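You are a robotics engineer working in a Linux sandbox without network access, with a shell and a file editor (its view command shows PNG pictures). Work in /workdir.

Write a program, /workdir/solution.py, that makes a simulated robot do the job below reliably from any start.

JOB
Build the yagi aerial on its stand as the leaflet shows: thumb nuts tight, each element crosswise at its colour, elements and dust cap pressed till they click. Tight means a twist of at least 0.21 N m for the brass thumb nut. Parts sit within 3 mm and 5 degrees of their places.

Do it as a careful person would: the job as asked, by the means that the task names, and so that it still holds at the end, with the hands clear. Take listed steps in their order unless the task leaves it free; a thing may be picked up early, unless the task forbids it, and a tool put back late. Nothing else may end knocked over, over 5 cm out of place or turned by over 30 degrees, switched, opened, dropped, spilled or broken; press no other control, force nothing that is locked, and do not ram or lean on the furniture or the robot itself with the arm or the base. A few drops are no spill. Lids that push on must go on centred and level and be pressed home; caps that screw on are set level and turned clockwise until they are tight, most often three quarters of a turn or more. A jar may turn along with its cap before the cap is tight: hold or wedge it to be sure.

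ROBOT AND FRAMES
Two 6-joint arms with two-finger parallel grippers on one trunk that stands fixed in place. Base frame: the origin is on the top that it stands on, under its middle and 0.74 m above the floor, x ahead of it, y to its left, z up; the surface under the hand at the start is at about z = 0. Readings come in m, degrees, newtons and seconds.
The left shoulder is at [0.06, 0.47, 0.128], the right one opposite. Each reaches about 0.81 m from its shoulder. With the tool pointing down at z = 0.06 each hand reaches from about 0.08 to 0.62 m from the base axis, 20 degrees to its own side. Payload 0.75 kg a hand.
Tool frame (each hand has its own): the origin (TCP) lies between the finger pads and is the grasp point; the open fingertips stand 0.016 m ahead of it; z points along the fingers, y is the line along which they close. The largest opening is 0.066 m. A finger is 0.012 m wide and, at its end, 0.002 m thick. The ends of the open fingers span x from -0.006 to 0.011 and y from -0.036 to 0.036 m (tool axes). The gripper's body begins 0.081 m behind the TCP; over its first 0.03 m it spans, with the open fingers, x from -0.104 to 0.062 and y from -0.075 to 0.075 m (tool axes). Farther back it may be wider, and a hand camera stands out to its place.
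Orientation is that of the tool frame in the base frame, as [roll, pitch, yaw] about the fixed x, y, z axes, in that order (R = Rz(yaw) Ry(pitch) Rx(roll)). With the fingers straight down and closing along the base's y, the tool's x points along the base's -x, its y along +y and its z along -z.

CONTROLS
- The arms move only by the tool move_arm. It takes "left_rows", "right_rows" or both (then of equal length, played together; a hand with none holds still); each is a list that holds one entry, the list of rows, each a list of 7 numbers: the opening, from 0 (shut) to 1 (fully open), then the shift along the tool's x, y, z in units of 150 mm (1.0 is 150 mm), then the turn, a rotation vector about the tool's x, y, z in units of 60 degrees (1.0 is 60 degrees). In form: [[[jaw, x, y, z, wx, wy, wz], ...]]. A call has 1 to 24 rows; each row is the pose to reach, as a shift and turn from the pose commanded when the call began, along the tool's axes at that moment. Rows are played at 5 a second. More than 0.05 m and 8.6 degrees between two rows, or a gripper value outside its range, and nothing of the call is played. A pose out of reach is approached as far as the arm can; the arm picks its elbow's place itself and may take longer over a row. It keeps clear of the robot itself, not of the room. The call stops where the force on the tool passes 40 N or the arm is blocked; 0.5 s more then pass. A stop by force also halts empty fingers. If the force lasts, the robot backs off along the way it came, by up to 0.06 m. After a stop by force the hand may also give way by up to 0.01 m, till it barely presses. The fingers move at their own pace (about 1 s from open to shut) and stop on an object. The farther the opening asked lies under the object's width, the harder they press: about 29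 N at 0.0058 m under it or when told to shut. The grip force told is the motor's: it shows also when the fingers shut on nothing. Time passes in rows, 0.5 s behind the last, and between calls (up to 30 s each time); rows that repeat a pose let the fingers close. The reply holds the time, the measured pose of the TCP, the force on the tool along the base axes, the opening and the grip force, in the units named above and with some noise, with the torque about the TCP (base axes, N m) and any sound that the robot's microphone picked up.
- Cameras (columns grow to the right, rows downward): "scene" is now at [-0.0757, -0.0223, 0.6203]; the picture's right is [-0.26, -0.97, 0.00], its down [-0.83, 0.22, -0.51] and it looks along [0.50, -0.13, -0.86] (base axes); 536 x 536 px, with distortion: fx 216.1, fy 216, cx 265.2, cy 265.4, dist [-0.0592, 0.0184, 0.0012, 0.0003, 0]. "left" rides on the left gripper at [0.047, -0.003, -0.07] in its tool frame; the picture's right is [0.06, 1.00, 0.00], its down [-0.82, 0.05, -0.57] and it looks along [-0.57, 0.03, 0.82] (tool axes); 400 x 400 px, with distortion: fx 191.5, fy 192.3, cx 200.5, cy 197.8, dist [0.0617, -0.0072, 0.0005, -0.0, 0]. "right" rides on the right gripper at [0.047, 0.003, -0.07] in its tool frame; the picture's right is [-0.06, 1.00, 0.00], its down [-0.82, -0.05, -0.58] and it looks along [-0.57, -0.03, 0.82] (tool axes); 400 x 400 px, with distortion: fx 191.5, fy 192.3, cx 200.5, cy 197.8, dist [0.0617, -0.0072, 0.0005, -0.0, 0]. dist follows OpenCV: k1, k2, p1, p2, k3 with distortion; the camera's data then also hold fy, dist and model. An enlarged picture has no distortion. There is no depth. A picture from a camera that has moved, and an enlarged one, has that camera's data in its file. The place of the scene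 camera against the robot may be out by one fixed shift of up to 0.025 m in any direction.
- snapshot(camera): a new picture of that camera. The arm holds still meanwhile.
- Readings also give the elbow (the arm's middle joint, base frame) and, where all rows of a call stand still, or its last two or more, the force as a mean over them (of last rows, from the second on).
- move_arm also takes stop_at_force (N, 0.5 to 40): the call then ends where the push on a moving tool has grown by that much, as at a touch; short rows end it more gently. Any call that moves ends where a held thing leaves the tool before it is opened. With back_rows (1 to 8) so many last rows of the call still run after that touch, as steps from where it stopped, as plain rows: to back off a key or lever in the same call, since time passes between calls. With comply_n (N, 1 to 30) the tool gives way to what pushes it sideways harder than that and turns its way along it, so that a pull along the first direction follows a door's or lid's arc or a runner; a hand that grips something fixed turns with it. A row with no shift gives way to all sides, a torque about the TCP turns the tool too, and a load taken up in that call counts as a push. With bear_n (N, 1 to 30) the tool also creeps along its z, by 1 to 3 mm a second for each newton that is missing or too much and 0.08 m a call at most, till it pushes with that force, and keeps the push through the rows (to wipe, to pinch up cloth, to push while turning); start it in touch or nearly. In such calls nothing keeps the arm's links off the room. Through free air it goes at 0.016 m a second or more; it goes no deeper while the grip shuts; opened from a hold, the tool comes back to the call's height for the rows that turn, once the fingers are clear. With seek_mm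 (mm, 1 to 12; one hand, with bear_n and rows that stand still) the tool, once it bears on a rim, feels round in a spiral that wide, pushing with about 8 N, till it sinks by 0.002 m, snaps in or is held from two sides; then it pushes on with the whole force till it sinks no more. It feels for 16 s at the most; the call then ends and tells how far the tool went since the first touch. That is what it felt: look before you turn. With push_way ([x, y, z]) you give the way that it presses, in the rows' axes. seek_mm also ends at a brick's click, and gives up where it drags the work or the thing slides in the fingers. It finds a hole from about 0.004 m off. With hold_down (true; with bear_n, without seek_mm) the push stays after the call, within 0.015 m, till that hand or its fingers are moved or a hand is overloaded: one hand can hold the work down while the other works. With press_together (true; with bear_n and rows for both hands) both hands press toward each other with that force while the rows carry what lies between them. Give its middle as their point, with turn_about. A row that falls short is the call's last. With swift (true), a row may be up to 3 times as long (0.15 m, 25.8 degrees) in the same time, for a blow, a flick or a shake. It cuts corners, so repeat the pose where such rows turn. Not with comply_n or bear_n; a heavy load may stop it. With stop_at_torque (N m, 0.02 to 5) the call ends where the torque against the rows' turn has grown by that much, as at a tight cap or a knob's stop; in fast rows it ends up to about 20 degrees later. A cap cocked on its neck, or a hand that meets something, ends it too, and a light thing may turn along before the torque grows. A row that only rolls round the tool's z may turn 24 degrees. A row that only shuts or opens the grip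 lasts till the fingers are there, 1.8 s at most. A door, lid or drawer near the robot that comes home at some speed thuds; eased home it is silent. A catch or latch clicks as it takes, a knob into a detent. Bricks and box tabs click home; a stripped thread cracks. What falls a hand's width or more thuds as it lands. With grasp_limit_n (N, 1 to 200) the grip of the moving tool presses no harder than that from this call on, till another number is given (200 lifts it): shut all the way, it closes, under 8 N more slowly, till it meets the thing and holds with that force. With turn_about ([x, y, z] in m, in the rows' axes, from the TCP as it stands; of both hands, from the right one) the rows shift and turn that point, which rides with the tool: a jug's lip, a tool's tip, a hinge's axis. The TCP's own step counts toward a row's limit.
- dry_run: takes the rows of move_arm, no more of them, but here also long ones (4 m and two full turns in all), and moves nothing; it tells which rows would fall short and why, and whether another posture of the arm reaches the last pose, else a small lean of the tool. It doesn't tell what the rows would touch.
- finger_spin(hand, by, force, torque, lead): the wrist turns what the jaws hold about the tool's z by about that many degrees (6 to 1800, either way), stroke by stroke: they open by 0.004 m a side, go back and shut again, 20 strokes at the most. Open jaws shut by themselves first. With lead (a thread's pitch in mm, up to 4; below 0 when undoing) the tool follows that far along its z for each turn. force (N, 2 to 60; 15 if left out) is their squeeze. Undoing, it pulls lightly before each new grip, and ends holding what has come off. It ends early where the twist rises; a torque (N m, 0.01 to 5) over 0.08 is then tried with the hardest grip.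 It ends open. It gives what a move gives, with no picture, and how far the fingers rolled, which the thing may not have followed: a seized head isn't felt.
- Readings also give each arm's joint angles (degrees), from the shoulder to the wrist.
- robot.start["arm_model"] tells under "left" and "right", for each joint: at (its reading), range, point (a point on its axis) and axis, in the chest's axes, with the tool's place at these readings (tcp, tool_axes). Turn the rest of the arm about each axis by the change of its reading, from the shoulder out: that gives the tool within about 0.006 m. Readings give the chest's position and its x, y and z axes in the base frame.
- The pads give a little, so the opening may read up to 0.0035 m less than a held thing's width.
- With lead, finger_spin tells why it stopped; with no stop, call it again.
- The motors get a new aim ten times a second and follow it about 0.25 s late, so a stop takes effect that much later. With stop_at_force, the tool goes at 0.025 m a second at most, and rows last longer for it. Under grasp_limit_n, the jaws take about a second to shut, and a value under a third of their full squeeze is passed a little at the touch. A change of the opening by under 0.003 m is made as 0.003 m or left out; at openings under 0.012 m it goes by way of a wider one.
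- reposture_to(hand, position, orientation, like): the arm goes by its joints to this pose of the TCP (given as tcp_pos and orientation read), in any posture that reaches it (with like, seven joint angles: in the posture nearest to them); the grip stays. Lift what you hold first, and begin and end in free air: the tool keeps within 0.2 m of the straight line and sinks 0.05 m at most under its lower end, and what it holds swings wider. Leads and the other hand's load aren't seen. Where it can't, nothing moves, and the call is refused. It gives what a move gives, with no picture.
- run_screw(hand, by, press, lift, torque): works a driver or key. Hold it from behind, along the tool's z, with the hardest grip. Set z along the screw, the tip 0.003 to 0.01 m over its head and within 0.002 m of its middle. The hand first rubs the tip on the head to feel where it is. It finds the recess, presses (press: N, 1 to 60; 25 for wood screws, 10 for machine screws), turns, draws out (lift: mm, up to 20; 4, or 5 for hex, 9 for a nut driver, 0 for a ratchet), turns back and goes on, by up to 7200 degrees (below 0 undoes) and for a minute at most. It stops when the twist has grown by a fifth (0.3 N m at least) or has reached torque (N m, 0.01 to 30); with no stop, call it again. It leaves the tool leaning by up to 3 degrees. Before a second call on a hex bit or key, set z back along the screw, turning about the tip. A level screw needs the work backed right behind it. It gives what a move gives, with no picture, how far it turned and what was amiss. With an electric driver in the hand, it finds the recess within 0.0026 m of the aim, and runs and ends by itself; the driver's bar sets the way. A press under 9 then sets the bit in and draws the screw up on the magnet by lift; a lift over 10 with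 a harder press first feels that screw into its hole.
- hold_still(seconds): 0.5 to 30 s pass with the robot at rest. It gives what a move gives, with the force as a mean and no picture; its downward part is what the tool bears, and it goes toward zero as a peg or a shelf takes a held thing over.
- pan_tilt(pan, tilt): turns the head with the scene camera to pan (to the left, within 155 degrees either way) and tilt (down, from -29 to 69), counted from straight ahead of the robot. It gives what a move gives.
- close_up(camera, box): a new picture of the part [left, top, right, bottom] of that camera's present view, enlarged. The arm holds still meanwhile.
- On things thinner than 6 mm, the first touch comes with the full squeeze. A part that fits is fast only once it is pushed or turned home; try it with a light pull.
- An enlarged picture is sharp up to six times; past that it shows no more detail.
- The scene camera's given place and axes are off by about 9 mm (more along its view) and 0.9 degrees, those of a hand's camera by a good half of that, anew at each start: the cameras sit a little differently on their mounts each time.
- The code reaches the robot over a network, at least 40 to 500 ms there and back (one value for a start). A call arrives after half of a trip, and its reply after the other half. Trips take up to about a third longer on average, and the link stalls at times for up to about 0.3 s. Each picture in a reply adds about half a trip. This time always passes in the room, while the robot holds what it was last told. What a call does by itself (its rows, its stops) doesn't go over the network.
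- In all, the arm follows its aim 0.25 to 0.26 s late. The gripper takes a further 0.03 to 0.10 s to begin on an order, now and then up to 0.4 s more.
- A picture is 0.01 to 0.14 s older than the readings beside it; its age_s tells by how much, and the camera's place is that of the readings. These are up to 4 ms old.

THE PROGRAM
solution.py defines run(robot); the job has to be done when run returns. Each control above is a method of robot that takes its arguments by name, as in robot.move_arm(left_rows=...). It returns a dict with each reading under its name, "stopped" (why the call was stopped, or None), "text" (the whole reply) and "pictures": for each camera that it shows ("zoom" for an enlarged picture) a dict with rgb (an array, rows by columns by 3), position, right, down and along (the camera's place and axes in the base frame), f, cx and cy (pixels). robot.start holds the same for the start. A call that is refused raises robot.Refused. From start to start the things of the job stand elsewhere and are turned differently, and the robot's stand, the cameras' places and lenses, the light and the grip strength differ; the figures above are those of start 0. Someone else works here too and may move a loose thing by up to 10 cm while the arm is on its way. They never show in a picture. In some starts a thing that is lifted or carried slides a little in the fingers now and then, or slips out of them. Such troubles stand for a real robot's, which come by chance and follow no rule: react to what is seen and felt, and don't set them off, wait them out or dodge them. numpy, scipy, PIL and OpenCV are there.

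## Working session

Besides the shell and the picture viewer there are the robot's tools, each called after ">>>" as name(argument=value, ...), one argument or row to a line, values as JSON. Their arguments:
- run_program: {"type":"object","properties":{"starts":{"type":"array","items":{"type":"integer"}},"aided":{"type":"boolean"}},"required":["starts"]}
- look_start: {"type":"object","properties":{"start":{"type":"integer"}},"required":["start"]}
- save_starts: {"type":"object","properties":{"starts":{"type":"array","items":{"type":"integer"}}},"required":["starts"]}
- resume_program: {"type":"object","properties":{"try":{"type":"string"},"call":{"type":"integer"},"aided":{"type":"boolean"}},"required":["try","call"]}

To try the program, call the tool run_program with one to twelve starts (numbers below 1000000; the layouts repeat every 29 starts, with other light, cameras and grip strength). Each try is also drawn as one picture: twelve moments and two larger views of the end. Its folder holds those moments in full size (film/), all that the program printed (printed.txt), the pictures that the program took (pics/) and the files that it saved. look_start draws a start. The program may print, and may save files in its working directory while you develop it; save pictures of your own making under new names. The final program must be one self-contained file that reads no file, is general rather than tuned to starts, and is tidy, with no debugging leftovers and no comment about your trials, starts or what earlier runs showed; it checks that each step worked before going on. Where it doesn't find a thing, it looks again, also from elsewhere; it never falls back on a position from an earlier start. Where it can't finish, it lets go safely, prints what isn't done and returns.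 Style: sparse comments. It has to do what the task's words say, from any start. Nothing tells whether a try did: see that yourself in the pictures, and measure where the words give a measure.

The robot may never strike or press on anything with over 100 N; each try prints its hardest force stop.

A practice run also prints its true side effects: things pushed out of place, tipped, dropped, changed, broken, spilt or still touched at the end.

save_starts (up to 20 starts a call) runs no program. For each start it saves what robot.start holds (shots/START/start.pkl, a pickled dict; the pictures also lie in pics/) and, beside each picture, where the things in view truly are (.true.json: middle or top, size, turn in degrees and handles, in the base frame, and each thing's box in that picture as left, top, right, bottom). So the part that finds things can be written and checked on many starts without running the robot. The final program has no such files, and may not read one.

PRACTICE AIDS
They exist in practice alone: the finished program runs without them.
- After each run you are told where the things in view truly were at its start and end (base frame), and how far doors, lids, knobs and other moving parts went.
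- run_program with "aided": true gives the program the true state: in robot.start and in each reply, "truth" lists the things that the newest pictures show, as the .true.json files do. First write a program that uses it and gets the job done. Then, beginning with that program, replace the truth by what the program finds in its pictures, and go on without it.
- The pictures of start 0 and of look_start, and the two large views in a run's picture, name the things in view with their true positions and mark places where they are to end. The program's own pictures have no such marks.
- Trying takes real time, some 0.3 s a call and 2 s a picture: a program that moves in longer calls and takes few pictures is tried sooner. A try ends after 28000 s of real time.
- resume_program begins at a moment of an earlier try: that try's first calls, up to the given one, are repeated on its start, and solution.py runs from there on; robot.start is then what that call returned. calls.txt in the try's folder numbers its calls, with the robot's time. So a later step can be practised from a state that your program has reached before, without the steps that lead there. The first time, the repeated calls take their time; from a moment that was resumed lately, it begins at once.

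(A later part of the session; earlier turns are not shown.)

```bash
cd /workdir; wc -l src/*; cat src/h_job.py
```

```text
   171 src/a_kin.py
   316 src/b_fit.py
   138 src/c_parts.py
   159 src/d_arm.py
   217 src/e_see.py
   318 src/f_cell.py
   271 src/g_hands.py
   251 src/h_job.py
    43 src/x1.py
    21 src/x2.py
    37 src/x3.py
    14 src/x4.py
     8 src/x5.py
     9 src/x6.py
    17 src/x7.py
     5 src/x8.py
    40 src/xbase.py
    41 src/xdev.py
  2076 total


class Job(Hands):
    """The steps of the leaflet."""

    def __init__(self, robot):
        super().__init__(robot)
        self.lost = []

    def seat(self):
        return self.stand.T @ frame([0, 0, SEAT])

    def boom_fit(self, arm, T, xs, slack, turn, held=False):
        """The boom's pose from views of the stretches at xs."""
        views = [arm.look(apply(T, [x, 0, 0]), span, held) for x, span in xs]
        covers = arm.fingers(held) + ([] if held else self.stand.solids[3:5])
        guesses = [T @ frame([shift, 0, 0]) for shift in ((-0.02, 0, 0.02) if slack > 0.006 else (0,))]
        prior = about(doubt(slack, turn, T[:3, :3]), apply(T, [xs[0][0], 0, 0]), T[:3, 3])
        fits = [best_fit(views[0], SHAPES['boom'], [G], views[0].pixels(min(2 * slack, 0.014), apply(T, [xs[0][0], 0, 0])), prior, covers) for G in guesses]
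        fit = max(fits, key=lambda fit: fit.score + 0.03 * marks_match(views, fit.T))
        return fit_shape(views, SHAPES['boom'], fit.T, prior, covers, (8, 5, 3), anchor=T)

    def boom_grasp(self, middle, goal):
        boom, options = self.boom, []
        for arm, shift, tilt, side in itertools.product(self.arms, (0, -12, 12), (0, 15, -15, 28, -28), (1, -1)):
            grasp = Grasp(mm(middle + shift, 0, -15 + 5 * abs(math.sin(tilt * RAD))), ry(tilt * RAD) @ -EZ, EY * side, 22)
            ends = [arm.solve(T @ grasp.T) for T in (boom.T, goal, raised(goal, 0.04))]
            if all(q is not None and q[2] > 0.4 for q in ends):
                cost = abs(shift) / 10 + abs(tilt) / 20 + 0.5 * (side > 0) + max(0, 1.0 - min(q[2] for q in ends))
                options.append((cost + 0.1 * self.effort(ends[0], ends[1]), arm, grasp))
        for _, arm, grasp in sorted(options, key=lambda o: o[0]):
            if self.reachable(arm, boom.T @ grasp.T, grasp.opening, self.things(boom)) > 0.003:
                return arm, grasp
        raise Trouble('there is no way to take the boom')

    def boom_views(self, hold, scale=1.0):
        """The stretches of the boom that the camera of a hand with this hold shows."""
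        x, ahead = inv(hold)[0, 3], -np.sign(hold[0, 0])
        return [(x + 0.01 * ahead, 0.13 * scale)] + [(x + 0.16 * ahead, 0.1 * scale)] * bool(0 < x + 0.16 * ahead < 0.46)

    def check_boom_hold(self, arm):
        fit = self.boom_fit(arm, arm.hold, self.boom_views(arm.hold), 0.003, (1, 3, 1), True)
        self.debug('   hold', fit.score, between(arm.hold, fit.T) * [1e3, 1e3, 1e3, 57, 57, 57])
        if fit.score < 0.35 or arm.width < 0.015:
            raise Trouble('the boom has slipped')
        arm.hold = fit.T

    def take_boom(self, middle, goal):
        """Grips the boom near middle (mm) so that the hand can bring it to goal."""
        boom = self.boom
        arm, grasp = self.boom_grasp(middle, goal)
        self.debug('boom', arm.hand, grasp.T[:3, 3] * 1e3, grasp.T[:3, 0])
        arm.jaw = 1.0
        self.travel(arm, arm.solve(backed(boom.T @ grasp.T, 0.07), 0))
        for distance, slack in ((0.035, 0.012), (0.02, 0.003)):
            fit = self.boom_fit(arm, boom.T, self.boom_views(inv(grasp.T), 1.5), slack, (1, 1, 2))
            self.debug('   fit', fit.score, between(boom.T, fit.T) * [1e3, 1e3, 1e3, 57, 57, 57])
            if fit.score < 0.4:
                raise Trouble('the boom is not where it was')
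            boom.put(fit.T)
            arm.move(backed(boom.T @ grasp.T, distance))
            arm.jaw = grasp.opening / WIDEST
        arm.move(boom.T @ grasp.T, 0.005)
        arm.settle(boom.T @ grasp.T, 0.001, tries=2)
        arm.grip(0)
        arm.load, arm.hold = boom, inv(arm.pose()) @ boom.T
        return arm

    def wiggle(self, arm, top, bottom, radius, turns=2):
        """Lowers the load from one pose to the other along a spiral, so that it finds its way in."""
        poses = [shifted(nudged(top, between(top, bottom) * t), rz(2 * math.pi * turns * t) @ EX * radius * min(1, 2.5 * t, 8 * (1 - t)))
                 for t in np.linspace(0, 1, 8 * turns + 1)[1:]]
        path = [arm.solve(T @ inv(arm.hold), 0) for T in poses]
        if any(q is None for q in path):
            raise Trouble('a pose is out of reach')
        return arm.follow(path, False)

    def sloping(self, seat, rise, along=0.0):
        """The boom with its far end on the rest block and its drilled end raised."""
        pivot = frame(mm(55, 0, -17))
        return seat @ frame([along, 0, rise]) @ pivot @ frame(R=ry(math.atan2(rise, 0.353))) @ inv(pivot)

    def bring_boom(self):
        """Rests the boom on the stand, its holes short of the studs."""
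        goal = self.sloping(self.seat(), 0.0323, 0.012)
        arm = self.take_boom(228, goal)
        arm.move(raised(arm.pose(), 0.05))
        self.check_boom_hold(arm)
        self.travel(arm, arm.solve(raised(goal, 0.025) @ inv(arm.hold), 0))
        self.check_boom_hold(arm)
        arm.move(raised(goal, 0.008) @ inv(arm.hold))
        arm.move(raised(goal, -0.001) @ inv(arm.hold), 0.002)
        self.check_boom_hold(arm)
        self.debug('   down', between(goal, arm.pose() @ arm.hold) * [1e3, 1e3, 1e3, 57, 57, 57], arm.reply[arm.hand + '_wrist_force'])
        self.release(arm, 0.04)

    def thread_boom(self):
        """Takes the resting boom between its holes and lets it down over the studs."""
        arm = self.take_boom(27, self.seat())
        studs, holes = apply(self.stand.T, mm(27, 0, 40)), mm(40, 0, -17)
        arm.move(raised(arm.pose(), 0.004), 0.002)
        for radius in (0.0004, 0.0015, 0.003):
            self.check_boom_hold(arm)
            seat = self.site(arm, studs, 0.2, SHAPES['stand']) @ self.seat()
            above = self.sloping(seat, 0.0365)
            arm.move(above @ inv(arm.hold), 0.003)
            arm.settle(above @ inv(arm.hold), 0.0006, apply(arm.hold, holes))
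            self.snap('above')
            self.wiggle(arm, above, self.sloping(seat, 0.023), radius)
            self.check_boom_hold(arm)
            self.debug('   wiggle', radius * 1e3, (apply(inv(seat) @ arm.pose() @ arm.hold, holes) - holes) * 1e3, arm.reply[arm.hand + '_wrist_force'])
            if (apply(inv(seat) @ arm.pose() @ arm.hold, holes) - holes)[2] < 0.0285:
                break
            arm.move(above @ inv(arm.hold), 0.003)
        else:
            raise Trouble('the boom does not go onto the studs')
        self.wiggle(arm, self.sloping(seat, 0.023), self.sloping(seat, -0.002), 0.0003)
        self.debug('   down', (apply(inv(seat) @ arm.pose() @ arm.hold, holes) - holes) * 1e3, arm.reply[arm.hand + '_wrist_force'])
        self.release(arm, 0.036)
        fit = self.boom_fit(arm, seat, [(0.035, 0.16)], 0.003, 1)
        miss = apply(inv(seat) @ fit.T, holes) - holes
        self.debug('   seated', fit.score, miss * 1e3, between(seat, fit.T)[3:] * 57)
        self.boom.put(fit.T)
        if fit.score < 0.35 or abs(miss).max() > 0.0035:
            raise Trouble('the boom does not lie on the stand')
        self.boom.put(self.seat())
        self.boom.built = True

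    def mount_boom(self):
        self.bring_boom()
        self.snap('rest')
        self.thread_boom()

    def upright_poses(self, arm, home, hold, yaws):
        """Poses of a round part at home, one for each heading of the camera at which the arm gets it there."""
        found = []
        for yaw in yaws:
            T = home @ frame(R=rz(yaw * RAD - heading(-inv(hold)[:3, 0])))
            qs = [arm.solve(raised(T, height) @ inv(hold), 6 * RAD) for height in (0, 0.04)]
            if all(q is not None and q[2] > 0.45 for q in qs):
                found.append((qs[0][5] * arm.chain.side, T))
        return [T for _, T in sorted(found, key=lambda f: f[0])]

    def site(self, arm, place, span, shape=MOUNTED):
        """The shift of stand and boom near a place, as this arm's readings have it just now."""
        view = arm.look(place, span)
        prior = about(doubt((0.002, 0.002, 0.0008), 0.3), place, self.stand.T[:3, 3])
        fit = best_fit(view, shape, [self.stand.T], view.pixels(0.004, place), prior, self.covers(arm, place, self.stand, self.boom), 1, (9, 6, 4, 3))
        self.debug('   site', fit.score, (apply(fit.T @ inv(self.stand.T), place) - place) * 1e3, between(self.stand.T, fit.T)[3:] * 57)
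        return fit.T @ inv(self.stand.T) if fit.score > 0.33 else np.eye(4)

    def set_nut(self, x):
        home = self.seat() @ frame([x, 0, 0])
        vertical = [g for g in grasps('nut') if g.cost == 0]
        arms = [arm for arm in self.arms if self.upright_poses(arm, home, inv(vertical[0].T), range(0, 360, 90))]
        arm = self.fetch('nut', [(arm, g) for arm in arms for g in vertical], home[:3, 3])
        T = self.upright_poses(arm, home, arm.hold, range(0, 360, 15))[0]
        self.travel(arm, arm.solve(shifted(T, (T @ inv(arm.hold))[:3, 0] * 0.028 + EZ * 0.028) @ inv(arm.hold), 0))
        self.check_hold(arm)
        T = self.site(arm, home[:3, 3], 0.16) @ T
        arm.move(raised(T, 0.024) @ inv(arm.hold))
        for radius in (0.0005, 0.0015, 0.0025):
            arm.move(raised(T, 0.016) @ inv(arm.hold), 0.004)
            arm.settle(raised(T, 0.016) @ inv(arm.hold), 0.0006, arm.hold[:3, 3])
            self.wiggle(arm, raised(T, 0.014), raised(T, 0.005), radius)
            self.check_hold(arm)
            self.debug('   set', between(T, arm.pose() @ arm.hold) * [1e3, 1e3, 1e3, 57, 57, 57], arm.reply[arm.hand + '_wrist_force'])
            if (inv(T) @ arm.pose() @ arm.hold)[2, 3] < 0.01:
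                return arm, T
        raise Trouble('the nut does not go onto the stud')

    def find_nut(self, arm, nut):
        fit = self.refit(arm.look(nut.middle, 0.07), nut, nut.T, 0.003, 1, arm.fingers())
        if fit.score < 0.5:
            raise Trouble('the nut has left the stud')
        nut.put(frame(fit.T[:3, 3]))
        return nut.T[:3, 3]

    def screw(self, arm, nut, seat):
        """Turns the held nut down in long strokes of the wrist, till it stands on the boom and resists twice."""
        side, limit, centre, height, firm = arm.chain.side, 165 * RAD, None, 0.008, 0
        for stroke in range(16):
            before = arm.q[5]
            stop = arm.roll(limit - before * side, (23 if height > 0.0028 else 6 if firm else 11) * RAD, stop_at_torque=0.28)
            turned, twist = abs(arm.q[5] - before), -arm.reply[arm.hand + '_torque'][2]
            self.debug('   roll', stop, turned / RAD, arm.reply[arm.hand + '_torque'], arm.reply[arm.hand + '_wrist_force'], arm.pose()[:3, 3] * 1e3, arm.reply['clock'])
            if arm.load:
                nut.put(arm.pose() @ arm.hold)
                arm.load = None
            arm.grip(0.044)
            seen = self.find_nut(arm, nut)
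            height = seen[2] - seat[2, 3]
            self.debug('   height', (seen - seat[:3, 3]) * 1e3)
            firm = firm + 1 if stop and height < 0.0035 else 0
            if firm >= 2 and turned < 60 * RAD and twist > 0.21:
                return
            if centre is None:
                arm.roll(-math.pi)
                centre = (seen + self.find_nut(arm, nut)) / 2
            arm.roll(max(-limit - arm.q[5] * side, -math.pi / 2 if firm else -9))
            arm.settle(frame([*centre[:2], seen[2] + 0.0195], pointing(heading(-arm.pose()[:3, 0]))), 0.0007, tries=3)
            arm.grip(0)
        raise Trouble('the thumb nut does not get tight')

    def fasten(self, x):
        arm, seat = self.set_nut(x)
        nut = arm.load
        self.screw(arm, nut, seat)
        arm.move(raised(arm.pose(), 0.03))
        nut.put(self.seat() @ frame([x, 0, 0]))
        nut.built = True

    def socket(self, slot):
        return self.seat() @ frame([SOCKETS[slot], 0, 0], rz(math.pi))

    def inserters(self, slot):
        """Each (arm, grasp) that can stand an element in this socket."""
        home, found = self.socket(slot), []
        for arm, grasp in itertools.product(self.arms, slanted(ORDER[slot])):
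            qs = [arm.solve(raised(home, height) @ grasp.T, 7 * RAD) for height in (0, 0.04)]
            if all(q is not None and q[2] > 0.7 and q[4] > 0.3 for q in qs):
                found.append((arm, grasp))
        return found

    def boom_shift(self, arm, place, span):
        """The shift of the mounted boom near a place, as this arm's readings have it just now."""
        view = arm.look(place, span)
        prior = about(doubt(0.002, 0.5), place, self.boom.T[:3, 3])
        fit = best_fit(view, SHAPES['boom'], [self.boom.T], view.pixels(0.005, place), prior, self.covers(arm, place, self.boom), 1, (12, 8, 5, 3))
        self.debug('   boom', fit.score, (apply(fit.T @ inv(self.boom.T), place) - place) * 1e3, between(self.boom.T, fit.T)[3:] * 57)
        if fit.score < 0.35:
            raise Trouble('the socket is not made out')
        return fit.T @ inv(self.boom.T)

    def insert(self, arm, slot):
        socket = self.socket(slot)
        self.travel(arm, arm.solve(raised(socket, 0.036) @ inv(arm.hold), 0))
        for radius in (0.0003, 0.0012, 0.002):
            for height in (0.024, 0.017):
                self.check_hold(arm)
                home = self.boom_shift(arm, apply(socket, mm(-10, 0, 0)), 0.075) @ socket
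                arm.move(raised(home, height) @ inv(arm.hold), 0.004)
            self.debug('   settle', arm.settle(raised(home, 0.017) @ inv(arm.hold), 0.0007, apply(arm.hold, mm(0, 0, -12))) * 1e3)
            self.check_hold(arm)
            self.wiggle(arm, raised(home, 0.015), raised(home, 0.005), radius, 1)
            self.check_hold(arm)
            self.debug('   in', between(home, arm.pose() @ arm.hold) * [1e3, 1e3, 1e3, 57, 57, 57], arm.reply[arm.hand + '_wrist_force'])
            if (inv(home) @ arm.pose() @ arm.hold)[2, 3] < 0.009:
                return home
            arm.move(raised(arm.pose(), 0.014), 0.004)
        raise Trouble('the %s element does not go into its socket' % ORDER[slot])
```

```bash
cd /workdir; cat src/a_kin.py src/b_fit.py src/c_parts.py
```

```text
import copy
import functools
import itertools
import math
import numpy as np
import cv2
from scipy.spatial.transform import Rotation
from scipy.spatial import ConvexHull

RAD = math.pi / 180
EX, EY, EZ = np.eye(3)


def rot(v):
    return cv2.Rodrigues(np.asarray(v, float).reshape(3, 1))[0]


def rotvec(R):
    return Rotation.from_matrix(R).as_rotvec()


def rx(a):
    c, s = math.cos(a), math.sin(a)
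    return np.array([[1, 0, 0], [0, c, -s], [0, s, c]])


def ry(a):
    c, s = math.cos(a), math.sin(a)
    return np.array([[c, 0, s], [0, 1, 0], [-s, 0, c]])


def rz(a):
    c, s = math.cos(a), math.sin(a)
    return np.array([[c, -s, 0], [s, c, 0], [0, 0, 1]])


def frame(p=(0, 0, 0), R=None):
    T = np.eye(4)
    T[:3, 3] = p
    if R is not None:
        T[:3, :3] = R
    return T


def inv(T):
    return frame(-T[:3, :3].T @ T[:3, 3], T[:3, :3].T)


def apply(T, P):
    return np.asarray(P, float) @ T[:3, :3].T + T[:3, 3]


def shifted(T, d):
    return frame(T[:3, 3] + d, T[:3, :3])


def nudged(T, x):
    """T after a shift x[:3] and a turn x[3:] about its own origin, both in outer axes."""
    return frame(T[:3, 3] + x[:3], rot(x[3:6]) @ T[:3, :3])


def between(A, B):
    return np.r_[B[:3, 3] - A[:3, 3], rotvec(B[:3, :3] @ A[:3, :3].T)]


def unit(v):
    return v / (np.linalg.norm(v) + 1e-12)


def wrap(a):
    return (a + math.pi) % (2 * math.pi) - math.pi


def heading(v):
    return math.atan2(v[1], v[0])


def pointing(yaw, lean=0.0):
    """Tool axes, fingers down; the camera looks toward yaw. lean > 0 swings the fingers that way too."""
    return rz(yaw) @ np.diag([-1.0, 1, -1]) @ ry(-lean)


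class Chain:
    """Six-joint arm with a spherical wrist, sized from the robot's arm model."""
    FLANGE = np.array([[0, 0, 1.0], [0, 1, 0], [-1, 0, 0]])
    USED = [0, 1, 3, 4, 5, 6]

    def __init__(self, model, chest):
        pts = np.array(model['point'])
        self.side = 1.0 if model['axis'][0][2] > 0 else -1.0
        self.base = pts[1] + chest
        upper = pts[3] - pts[1]
        self.l1 = np.linalg.norm(upper)
        self.l2 = np.linalg.norm(pts[5] - pts[3])
        self.l3 = np.linalg.norm(np.array(model['tcp']) - pts[5])
        self.crook = math.atan2(0.05955, 0.3)
        self.lo, self.hi = np.array(model['range'])[self.USED].T * RAD

    def links(self, q):
        s = self.side
        R1 = rz(s * q[0])
        R2 = R1 @ ry(q[1] + self.crook)
        elbow = self.base + R2[:, 2] * self.l1
        R3 = R1 @ ry(q[1] + q[2] - math.pi / 2)
        wrist = elbow + R3[:, 0] * self.l2
        R4 = R3 @ rx(s * q[3])
        R5 = R4 @ ry(q[4])
        T = frame(wrist + R5[:, 0] * self.l3, R5 @ rx(s * q[5]) @ self.FLANGE)
        axes = np.array([s * EZ, R1[:, 1], R1[:, 1], s * R3[:, 0], R4[:, 1], s * R5[:, 0]])
        return T, np.array([self.base, self.base, elbow, wrist, wrist, wrist]), axes

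    def fk(self, q):
        return self.links(q)[0]

    def jacobian(self, q):
        T, pts, axes = self.links(q)
        return np.hstack([np.cross(axes, T[:3, 3] - pts), axes]).T

    def refined(self, q, T):
        """Joint angles near q that put the tool at T."""
        scale = np.array([1, 1, 1, 0.2, 0.2, 0.2])
        for _ in range(2):
            J = self.jacobian(q) * scale[:, None]
            q = q + np.linalg.solve(J.T @ J + 1e-4 * np.eye(6), J.T @ (between(self.fk(q), T) * scale))
        return q

    def ik(self, T, margin=0.0):
        """Joint angles with the elbow up and the wrist bent downward, or None."""
        w = T[:3, 3] - T[:3, 2] * self.l3 - self.base
        r, d = math.hypot(w[0], w[1]), np.linalg.norm(w)
        c = (self.l1 ** 2 + self.l2 ** 2 - d * d) / (2 * self.l1 * self.l2)
        if abs(c) > 0.999:
            return None
        inner = math.acos(c)
        upper = math.atan2(r, w[2]) - math.asin(self.l2 * math.sin(inner) / d)
        head = math.atan2(w[1], w[0])
        q1 = upper - self.crook
        q2 = math.pi - inner + self.crook
        M = (rz(head) @ ry(q1 + q2 - math.pi / 2)).T @ T[:3, :3] @ self.FLANGE.T
        q = np.array([self.side * head, q1, q2, self.side * math.atan2(M[1, 0], -M[2, 0]),
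                      math.acos(np.clip(M[0, 0], -1, 1)), self.side * math.atan2(M[0, 1], M[0, 2])])
        return q if self.allows(q, margin) else None

    def allows(self, q, margin):
        return bool(np.all(q > self.lo + margin) and np.all(q < self.hi - margin))

    def weight(self, q):
        """The torque of the arm's weight on each joint."""
        T, pts, axes = self.links(q)
        shoulder, elbow, wrist = pts[1:4]
        places = np.array([shoulder + 0.7 * (elbow - shoulder), elbow + 0.35 * (wrist - elbow), elbow + 0.83 * (wrist - elbow),
                           wrist + 0.05 * T[:3, 2], apply(T, [-0.01, 0, -0.1])])
        carried = np.triu(np.ones((6, 5)), -1) * [0.8, 0.32, 0.41, 0.12, 0.8]
        lever = carried @ places - carried.sum(1)[:, None] * pts
        return 9.81 * (lever[:, 0] * axes[:, 1] - lever[:, 1] * axes[:, 0])

    def steps(self, a, b):
        """Tool poses from the angles a to b, no farther apart than two rows may be."""
        count = 1
        while True:
            poses = [self.fk(a + (b - a) * k / count) for k in range(count + 1)]
            D = np.array([between(*pair) for pair in zip(poses, poses[1:])])
            excess = max(np.linalg.norm(D[:, :3], axis=1).max() / 0.047, np.linalg.norm(D[:, 3:], axis=1).max() / RAD / 8.3)
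            if excess <= 1:
                return poses[1:]
            count = math.ceil(count * excess)


def tool_pose(reply, hand):
    R = Rotation.from_euler('xyz', reply[hand + '_orientation'], degrees=True).as_matrix()
    return frame(reply[hand + '_tcp_pos'], R)


class View:
    """An undistorted picture with the camera's pose in some frame."""

    def __init__(self, pic, pose):
        self.rgb, self.pose = pic['rgb'], pose
        self.f, self.c = float(pic['f']), np.array([pic['cx'], pic['cy']], float)
        self.h, self.w = self.rgb.shape[:2]
        self.soft = cv2.GaussianBlur(self.rgb.astype(np.float32), (0, 0), 0.9)
        self.tensors = {}

    @property
    def eye(self):
        return self.pose[:3, 3]

    def project(self, P):
        Q = (np.asarray(P, float) - self.eye) @ self.pose[:3, :3]
        return self.c + self.f * Q[..., :2] / np.maximum(Q[..., 2:], 1e-3)

    def ray(self, uv):
        n = (np.asarray(uv, float) - self.c) / self.f
        return np.concatenate([n, np.ones_like(n[..., :1])], -1) @ self.pose[:3, :3].T

    def on_level(self, uv, z):
        d = self.ray(uv)
        return self.eye + d * ((z - self.eye[2]) / d[..., 2:])

    def inside(self, uv, rim=2):
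        return (uv[..., 0] > rim) & (uv[..., 1] > rim) & (uv[..., 0] < self.w - 1 - rim) & (uv[..., 1] < self.h - 1 - rim)

    def sample(self, uv, image=None):
        uv = np.asarray(uv, np.float32)
        flat = uv.reshape(len(uv), -1, 2)
        image = self.soft if image is None else image
        got = cv2.remap(image, flat[..., 0], flat[..., 1], cv2.INTER_LINEAR, borderMode=cv2.BORDER_REPLICATE)
        return got.reshape(uv.shape[:-1] + image.shape[2:])

    def tensor(self, stride):
        if stride not in self.tensors:
            soft = cv2.GaussianBlur(self.soft, (0, 0), 0.8 * stride)
            gx, gy = cv2.Sobel(soft, -1, 1, 0), cv2.Sobel(soft, -1, 0, 1)
            t = np.dstack([(gx * gx).sum(2), (gx * gy).sum(2), (gy * gy).sum(2)])
            self.tensors[stride] = np.pad(t / (t[..., :1] + t[..., 2:] + (40.0 / stride) ** 2), ((150, 150), (150, 150), (0, 0)))
        return self.tensors[stride]

    def pixels(self, length, P):
        return length * self.f / max((P - self.eye) @ self.pose[:3, 2], 0.02)

    def shadow(self, solids, grow=0):
        """The pixels that these solids cover."""
        mask = np.zeros((self.h, self.w), np.uint8)
        for solid in solids:
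            depth = (solid.corners - self.eye) @ self.pose[:3, 2] - 0.005
            front, back, a, b = solid.corners[depth > 0], solid.corners[depth <= 0], depth[depth > 0], depth[depth <= 0]
            cuts = front[:, None] + (back[None] - front[:, None]) * (a[:, None] / (a[:, None] - b[None]))[..., None]
            if len(front):
                uv = self.project(np.vstack([front, cuts.reshape(-1, 3)]))
                cv2.fillConvexPoly(mask, cv2.convexHull(np.clip(uv, -30000, 30000).round().astype(np.int32)), 1)
        return cv2.dilate(mask, np.ones((2 * grow + 1,) * 2)) > 0

    def paint(self):
        """A mask for each colour on the bench."""
        hue, sat, value = cv2.split(cv2.cvtColor(self.soft / 255, cv2.COLOR_RGB2HSV))
        mat = (hue > 85) & (hue < 165) & (sat > 0.14) & (sat < 0.5) & (value > 0.15)
        value = value / (np.median(value[mat]) if mat.mean() > 0.05 else 0.45)
        least = self.soft.min(2)
        ridge = cv2.morphologyEx(least, cv2.MORPH_TOPHAT, np.ones((7, 7))) / (least + 30)
        masks = dict(mat=mat, red=((hue < 11) | (hue > 340)) & (sat > 0.45) & (value > 0.4),
                     orange=(hue >= 11) & (hue < 29) & (sat > 0.53) & (value > 0.5),
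                     yellow=(hue > 36) & (hue < 66) & (sat > np.where(value > 1.3, 0.55, 0.66)) & (value > 0.3),
                     blue=(hue > 205) & (hue < 240) & (sat > 0.45) & (value > 0.5),
                     wood=(hue > 22) & (hue < 44) & (sat > 0.25) & (sat < 0.6) & (value > 0.5),
                     white=(sat < 0.2) & (value > 1.25), dark=(sat < 0.33) & (value < 0.95) & ~mat,
                     black=(sat < 0.33) & (value < 0.72) & ~mat, wire=np.clip(ridge * 5 - 0.25, 0, 1) * (sat < 0.3))
        masks['yellow'] = masks['yellow'] | (hue > 42) & (hue < 66) & (sat > 0.25) & (value > 1.6)
        return {name: mask.astype(np.float32) for name, mask in masks.items()}


def camera_pose(pic):
    U, _, V = np.linalg.svd(np.c_[pic['right'], pic['down'], pic['along']])
    return frame(pic['position'], U @ V)


class Solid:
    """A convex body."""

    def __init__(self, corners):
        self.corners = np.asarray(corners, float)
        self.planes = np.unique(ConvexHull(self.corners).equations.round(7), axis=0)

    def moved(self, T):
        s = copy.copy(self)
        s.corners = apply(T, self.corners)
        n = self.planes[:, :3] @ T[:3, :3].T
        s.planes = np.c_[n, self.planes[:, 3] - n @ T[:3, 3]]
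        return s

    def distance(self, P):
        return (P @ self.planes[:, :3].T + self.planes[:, 3]).max(-1)

    def hides(self, eye, P, grow=-0.0003):
        a = self.planes[:, :3] @ eye + self.planes[:, 3] - grow
        b = P @ self.planes[:, :3].T + self.planes[:, 3] - grow
        t = a / np.where(np.abs(a - b) < 1e-12, 1e-12, a - b)
        enter = np.where((a > 0) & (b <= 0), t, 0).max(1)
        leave = np.where((a <= 0) & (b > 0), t, 1).min(1)
        return (enter < leave) & ~((a > 0) & (b > 0)).any(1)


def block(lo, hi):
    return Solid([[x, y, z] for x in (lo[0], hi[0]) for y in (lo[1], hi[1]) for z in (lo[2], hi[2])])


def across(axis):
    u = unit(np.cross(axis, EX if abs(axis[0]) < 0.9 else EY))
    return u, np.cross(axis, u)


class Shape:
    """Edge samples and convex bodies of a rigid part, in its own frame."""

    def __init__(self, step):
        self.step, self.rows, self.solids, self.table = step, [], [], None

    def edge(self, a, b, n1, n2, r=0.0, side=0, weight=1.0, count=None, dark=(0, 0, 0)):
        a, b = np.array(a, float), np.array(b, float)
        count = count or max(2, round(np.linalg.norm(b - a) / self.step))
        for t in (np.arange(count) + 0.75) / (count + 0.5):
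            self.rows.append([*(a + t * (b - a)), *unit(b - a), *n1, *n2, *dark, r, side, weight])

    def box(self, lo, hi, r=0.0, top=True, bottom=True, weight=1.0):
        self.solids.append(block(lo, hi))
        ends = np.array([np.add(lo, r), np.subtract(hi, r)])
        axes = np.eye(3)
        for k in range(3):
            i, j = (k + 1) % 3, (k + 2) % 3
            for si in (0, 1):
                for sj in (0, 1):
                    level = si if i == 2 else sj if j == 2 else None
                    if (level == 1 and not top) or (level == 0 and not bottom):
                        continue
                    a, b = ends[0].copy(), ends[1].copy()
                    a[i] = b[i] = ends[si, i]
                    a[j] = b[j] = ends[sj, j]
                    self.edge(a, b, axes[i] * (2 * si - 1), axes[j] * (2 * sj - 1), r, weight=weight)

    def ring(self, centre, axis, radius, lean=0.0, count=16, weight=1.0, dark=False):
        """The rim of a face that looks along axis; lean is the slope of the wall beside it (radius < 0: a hole)."""
        u, v = across(axis)
        for a in np.arange(count) * 2 * math.pi / count:
            out = u * math.cos(a) + v * math.sin(a)
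            wall = unit(out * np.sign(radius) + lean * np.asarray(axis))
            self.rows.append([*(centre + out * abs(radius)), *np.cross(axis, out), *axis, *wall, *(-out * dark), 0, 0, weight])

    def rod(self, a, b, r, ends=(True, True), count=8, weight=1.0):
        a, b = np.array(a, float), np.array(b, float)
        axis = unit(b - a)
        for side in (-1, 1):
            self.edge(a, b, axis, axis, r, side, weight)
        for p, n, shown in ((a, -axis, ends[0]), (b, axis, ends[1])):
            if shown:
                self.ring(p, n, r, count=count, weight=weight)
        u, v = across(axis)
        rim = [r * (u * math.cos(t) + v * math.sin(t)) for t in np.arange(10) * math.pi / 5]
        self.solids.append(Solid([p + d for p in (a, b) for d in rim]))

    def points(self):
        """Points along the edges of the solids, for tests of clearance."""
        P = np.vstack([np.array(self.rows).reshape(-1, 18)[:, :3]] + [solid.corners for solid in self.solids])
        return P[np.unique(np.floor(P / 0.002), axis=0, return_index=True)[1]]

    def seen(self, eye):
        """Points, tangents, outward normals (zero off the outline) and weights of the edges seen from eye."""
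        if self.table is None:
            self.table = np.array(self.rows)
        P, tangent, n1, n2 = (self.table[:, k:k + 3] for k in (0, 3, 6, 9))
        r, side, weight = self.table[:, 15:].T
        v = eye - P
        v /= np.linalg.norm(v, axis=1)[:, None]
        f1, f2 = (n1 * v).sum(1), (n2 * v).sum(1)
        outline = ((f1 > 0.1) != (f2 > 0.1)) | (side != 0)
        out = np.cross(tangent, v)
        facing = np.linalg.norm(out, axis=1)
        out /= facing[:, None] + 1e-9
        mid = n1 + n2
        mid /= np.linalg.norm(mid, axis=1)[:, None] + 1e-9
        out *= np.where(side != 0, side, np.sign((out * mid).sum(1)))[:, None]
        P = P + r[:, None] * np.where(outline[:, None], out, mid)
        keep = np.flatnonzero(((f1 > 0.1) | (f2 > 0.1) | (side != 0)) & (facing > 0.25))
        for solid in self.solids:
            keep = keep[~solid.hides(eye, P[keep])]
        return P[keep], tangent[keep], (out * outline[:, None])[keep], weight[keep], keep


class Trace:
    """The edges of a shape as one view should show them."""

    def __init__(self, view, shape, T, covers=()):
        P, tangent, out, weight, index = shape.seen(apply(inv(T), view.eye))
        W = apply(T, P)
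        keep = np.flatnonzero(view.inside(view.project(W)) & ((W - view.eye) @ view.pose[:3, 2] > 0.015))
        for solid in covers:
            keep = keep[~solid.hides(view.eye, W[keep], 0.0008)]
        self.view, self.P, self.weight, self.index = view, P[keep], weight[keep], index[keep]
        W, out = W[keep], out[keep] @ T[:3, :3].T
        self.uv = view.project(W)
        d = view.project(W + 1e-4 * tangent[keep] @ T[:3, :3].T) - self.uv
        self.along = d / (np.linalg.norm(d, axis=1)[:, None] + 1e-12)
        self.normal = self.along[:, ::-1] * [1, -1]
        self.outline = out.any(1)
        flip = ((view.project(W + 1e-4 * out) - self.uv) * self.normal).sum(1) < 0
        self.normal[flip] *= -1
        dark = shape.table[self.index, 12:15] @ T[:3, :3].T
        self.dark = np.sign(((view.project(W + 1e-4 * dark) - self.uv) * self.normal).sum(1)) * dark.any(1)

    def search(self, reach, paint=None):
        """Keeps the three strongest steps of colour across each edge."""
        s = np.arange(-reach - 2, reach + 3.0)
        line = self.uv[:, None] + s[None, :, None] * self.normal[:, None]
        profile = sum(self.view.sample(line + k * self.along[:, None]) for k in (-1.5, 0, 1.5)) / 3
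        step = np.linalg.norm(profile[:, 2:] - profile[:, :-2], axis=2)
        a, b, c = step[:, :-2], step[:, 1:-1], step[:, 2:]
        power = np.where((b > a) & (b >= c) & (b > 3), b / (b + 14), 0)
        power *= (0.3 + 0.7 * b / (b.max(1, keepdims=True) + 1e-6))
        if self.dark.any():
            grey = np.log(profile.mean(2) + 12)
            fall = (grey[:, :-4] - grey[:, 4:]) * self.dark[:, None]
            power *= np.where(self.dark[:, None] != 0, np.clip(fall / (fall.max(1, keepdims=True) + 0.1), 0, 1) ** 2 * 1.2, 1)
        if paint is not None:
            drop = self.view.sample(line - 2.5 * self.normal[:, None], paint) - self.view.sample(line + 2.5 * self.normal[:, None], paint)
            power *= np.where(self.outline[:, None], 1 + 0.9 * drop[:, 2:-2], 1)
        place = s[2:-2] + 0.5 * (a - c) / np.minimum(a - 2 * b + c, -1e-6)
        best = np.argsort(-power, axis=1)[:, :3]
        self.power = np.take_along_axis(power, best, 1)
        self.found = np.where(self.power > 0, np.take_along_axis(place, best, 1), 0) + (self.uv * self.normal).sum(1)[:, None]

    def misses(self, T, spread):
        """Weighted distances (px) to the matched steps, and their slope with the pose."""
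        view, W = self.view, apply(T, self.P)
        Q = (W - view.eye) @ view.pose[:3, :3]
        n = Q[:, :2] / Q[:, 2:]
        d = self.found - ((view.c + view.f * n) * self.normal).sum(1)[:, None]
        w = self.power * np.exp(-0.5 * (d / spread) ** 2)
        total = w.sum(1)
        miss = (w * d).sum(1) / (total + 1e-9)
        g = (np.c_[self.normal, -(n * self.normal).sum(1)] * (view.f / Q[:, 2:])) @ view.pose[:3, :3].T
        return miss, total / (total + 0.15) * self.weight, np.c_[g, np.cross(W - T[:3, 3], g)]


class Fit:
    def __init__(self, T, info, score, count):
        self.T, self.info, self.score, self.count = T, info, score, count


def doubt(shift, turn, R=None):
    """Information matrix of a pose known to shift (m) and turn (degrees), along the axes R."""
    info = np.diag(np.r_[np.broadcast_to(shift, 3), np.broadcast_to(turn, 3) * RAD] ** -2.0)
    if R is not None:
        B = np.kron(np.eye(2), R)
        info = B @ info @ B.T
    return info


def about(info, origin, point):
    """The same information, for turns about another point."""
    A = np.eye(6)
    A[:3, 3:] = np.cross(np.eye(3), point - origin)
    return A.T @ info @ A


def fit_shape(views, shape, T, prior, covers=(), reaches=(12, 7, 4), paint=None, anchor=None):
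    """Moves the shape until its edges lie on those of the pictures."""
    anchor = T if anchor is None else anchor
    for reach in reaches:
        traces = [t for t in (Trace(v, shape, T, covers) for v in views) if len(t.P) > 3]
        if not traces:
            return Fit(T, np.zeros((6, 6)), 0.0, 0)
        for t in traces:
            t.search(reach, paint)
        for spread in (0.55 * reach, 0.4 * reach, 0.3 * reach, 0.25 * reach):
            miss, w, J = (np.concatenate(x) for x in zip(*(t.misses(T, spread) for t in traces)))
            scaled = w / (4 * max(spread, 1.0) ** 2)
            info = (J * scaled[:, None]).T @ J
            T = nudged(T, np.linalg.solve(info + prior, J.T @ (scaled * miss) + prior @ between(T, anchor)))
    return Fit(T, info, w.sum() / sum(t.weight.sum() for t in traces), len(w))


def slide(view, shape, T, reach, covers=(), stride=2):
    """Shifts the shape across the view to where most of its edges meet steps of colour."""
    t = Trace(view, shape, T, covers)
    if len(t.P) < 8:
        return T, 0.0
    pick = np.linspace(0, len(t.P) - 1, min(len(t.P), 200)).astype(int)
    reach = int(min(max(reach, stride), 148)) // stride * stride
    tensor, votes = view.tensor(stride), 0
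    for (u, v), (a, b), w in zip(t.uv[pick].round().astype(int) + 150 - reach, t.normal[pick], t.weight[pick]):
        patch = tensor[v:v + 2 * reach + 1:stride, u:u + 2 * reach + 1:stride]
        votes = votes + patch @ np.array([w * (a * a - 0.3), 2 * w * a * b, w * (b * b - 0.3)], np.float32)
    v, u = np.unravel_index(np.argmax(votes), votes.shape)
    depth = np.median((apply(T, t.P) - view.eye) @ view.pose[:3, 2])
    step = (np.array([u, v]) * stride - reach) * depth / view.f
    return shifted(T, view.pose[:3, :2] @ step), votes[v, u] / t.weight[pick].sum()


def best_fit(view, shape, guesses, reach, prior, covers=(), keep=3, reaches=(10, 6, 4), paint=None):
    """Slides each guess by up to reach (px) and fits the most promising ones."""
    slid = sorted((slide(view, shape, T, reach, covers, 3 if reach > 40 else 2 if reach > 9 else 1) for T in guesses), key=lambda s: -s[1])
    return max((fit_shape([view], shape, T, prior, covers, reaches, paint) for T, _ in slid[:keep]), key=lambda fit: fit.score)


def prism(centre, radius, low, high, sides=12):
    angles = (np.arange(sides) + 0.5) * 2 * math.pi / sides
    return Solid([[centre[0] + radius * math.cos(a), centre[1] + radius * math.sin(a), z] for a in angles for z in (low, high)])


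MM = 0.001
STUDS = (0.0, 0.055)
SOCKETS = 0.1 + 0.03 * np.arange(13)
ORDER = ['black', 'white'] + ['red'] * 3 + ['yellow'] * 4 + ['blue'] * 4
SEAT = 0.06
PEG = 0.012


def mm(*values):
    return np.array(values, float) * MM


def pegged(thick, wide, high, round_=0.6, peg=12.0):
    """A body on a square peg. Origin under the body, z toward the head, y along the rod."""
    s = Shape(1.3 * MM)
    s.box(mm(-thick / 2, -wide / 2, 0), mm(thick / 2, wide / 2, high), round_ * MM)
    s.box(mm(-4, -4, 1.1 - peg), mm(4, 4, 0), top=False, bottom=False)
    for k in range(4):
        n, u = rz(k * math.pi / 2)[:, :2].T
        slope, neck, tip = unit(n - EZ), mm(0, 0, 1.1 - peg), mm(0, 0, -peg)
        s.edge((n - u) * 4 * MM + neck, (n + u) * 4 * MM + neck, n, slope, count=4)
        s.edge((n - u) * 2.9 * MM + tip, (n + u) * 2.9 * MM + tip, -EZ, slope, count=4)
    return s


def element_shape(span, wide=17.9, high=20.4, level=4.8, peg=12.2, r=0.8):
    s = pegged(12, wide, high, peg=peg)
    for side in (-1, 1):
        s.rod(mm(0, side * wide / 2, level), mm(0, side * span / 2, level), r * MM, (False, True), weight=0.6)
    return s


def dipole_shape(wide=23.9, high=20.9, level=9.2, bend=4.5, span=58.4, r=0.65, plug=4.95, top=30.0, peg=12.2):
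    s = pegged(16, wide, high, 1.0, peg)
    s.rod(mm(0, 0, high), mm(0, 0, top), plug * MM, (False, True), count=16)
    for side in (-1, 1):
        arc = [mm(0, side * (span / 2 - bend + bend * math.sin(a)), level + bend * math.cos(a)) for a in np.linspace(0, math.pi, 5)]
        wire = [mm(0, side * wide / 2, level + bend), *arc, mm(0, side * wide / 2, level - bend)]
        for a, b in zip(wire, wire[1:]):
            s.rod(a, b, r * MM, (False, False), weight=0.5)
    return s


def nut_shape(r=15.0, high=15.0, hole=4.35, low=5.4, knurl=15.0, collar=9.0):
    """Origin in the middle of the underside."""
    s = Shape(1.5 * MM)
    s.rod(mm(0, 0, low), mm(0, 0, high), r * MM, (False, True), count=56)
    s.ring(mm(0, 0, low), -EZ, knurl * MM, count=56, weight=0.3)
    s.ring(mm(0, 0, high), EZ, -hole * MM, count=24, dark=True)
    s.rod(mm(0, 0, 0), mm(0, 0, low), collar * MM, (True, False), count=24, weight=0.3)
    return s


def cap_shape(r=8.0, high=14.0, bevel=0.8):
    s = Shape(1.0 * MM)
    s.rod(mm(0, 0, 0), mm(0, 0, high - bevel), r * MM, count=40)
    s.ring(mm(0, 0, high), EZ, (r - bevel) * MM, lean=1.0, count=32, weight=0.6)
    s.solids.append(Solid(s.solids.pop().corners * [1, 1, high / (high - bevel)]))
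    return s


def boom_shape(end=17.0, hole=4.2, deep=1.4, bore=4.4, sunk=1.2, mark=10.0, inner=6.0, skirt=12.0, first=100.0, second=55.0):
    """Origin on the top face at the outer stud hole, x toward the far end."""
    s = Shape(5 * MM)
    s.box(mm(-end, -11, -20), mm(490 - end, 11, 0), 0.5 * MM)
    s.solids = [block(mm(-end, -11, -20), mm(490 - end, 11, -1.6))]
    for x in (0, second):
        s.ring(mm(x, 0, -sunk), EZ, -bore * MM, count=20, dark=True)
    for k in range(13):
        c = mm(first + 30 * k, 0, 0)
        for j in range(4):
            n, u = rz(j * math.pi / 2)[:, :2].T
            a, b = (c + ((n + e * u) * hole - EZ * deep) * MM for e in (-1, 1))
            s.edge(a, b, unit(EZ - n), -n, count=4, dark=-n)
        w = 0.3 if ORDER[k] == 'white' else 1.0
        for side in (-1, 1):
            s.edge(c + mm(-mark, side * inner, 0), c + mm(mark, side * inner, 0), EZ, EZ, count=4, weight=w / 2)
            for e in (-mark, mark):
                s.edge(c + mm(e, side * inner, 0), c + mm(e, side * 11, 0), EZ, EZ, count=2, weight=w)
                s.edge(c + mm(e, side * 11, 0), c + mm(e, side * 11, -skirt), side * EY, side * EY, count=3, weight=w)
    return s


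def stand_shape(wide=34.5, near=-26.3, far=483.0, thick=8.2, b0=-18.4, b1=75.8, bw=17.6, r0=379.2, r1=408.3, stud=72.3, sr=3.5,
                bolt1=108.4, bolt2=453.8, bolty=24.15, second=55.0):
    """Origin on the bench under the outer stud, x toward the rest block."""
    s = Shape(5 * MM)
    s.box(mm(near, -wide, 0), mm(far, wide, thick), MM)
    s.box(mm(b0, -bw, thick), mm(b1, bw, 40), MM)
    s.box(mm(r0, -bw, thick), mm(r1, bw, 40), MM)
    s.step = 2.5 * MM
    for x in (0, second):
        s.rod(mm(x, 0, 40), mm(x, 0, stud), sr * MM, count=12, weight=1.5)
    for x in (bolt1, bolt2):
        for y in (-bolty, bolty):
            s.ring(mm(x, y, 12), EZ, 4.6 * MM, count=12)
            s.solids.append(block(mm(x - 4.5, y - 4.5, thick), mm(x + 4.5, y + 4.5, 11.5)))
    return s


def box_shape(length, width, height):
    s = Shape(5 * MM)
    s.box([-length / 2, -width / 2, 0], [length / 2, width / 2, height], MM)
    return s


def finger_shape(width):
    """Outline of the fingertips as the hand's camera sees it."""
    s = Shape(1.0 * MM)
    for side in (-1, 1):
        def at(x, y, z):
            return (mm(x, y, z) + EY * width / 2) * [1, side, 1]
        near, far, outer = at(8.2, 0.3, 16), at(-1.8, 0.3, 16), at(8.2, 2.3, 16)
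        s.edge(near, far, -side * EY, -side * EY, count=10, dark=side * EY)
        s.edge(far, far + 0.35 * (at(-25.6, 6.9, -54) - far), -side * EY, -side * EY, count=20, dark=side * EY)
        s.edge(outer, outer + 0.35 * (at(20.2, 25.9, -40) - outer), EX, EX, count=20, dark=-side * EY)
    return s


def finger_solids(width):
    """The two fingers at this opening, in the tool frame."""
    hull = mm([8.2, 0, 16], [-1.8, 0, 16], [8.2, 2.3, 16], [-1.8, 2.3, 16], [20, 4, -40], [20, 27, -40],
              [-27, 6, -56], [-21, 33, -56], [24, 4, -56], [24, 33, -56])
    return [Solid((hull + EY * width / 2) * [1, side, 1]) for side in (-1, 1)]


def joined(*placed):
    s = Shape(0)
    for shape, T in placed:
        t = np.array(shape.rows)
        t[:, :3] = apply(T, t[:, :3])
        for k in (3, 6, 9, 12):
            t[:, k:k + 3] = t[:, k:k + 3] @ T[:3, :3].T
        s.rows += t.tolist()
        s.solids += [x.moved(T) for x in shape.solids]
    return s
```

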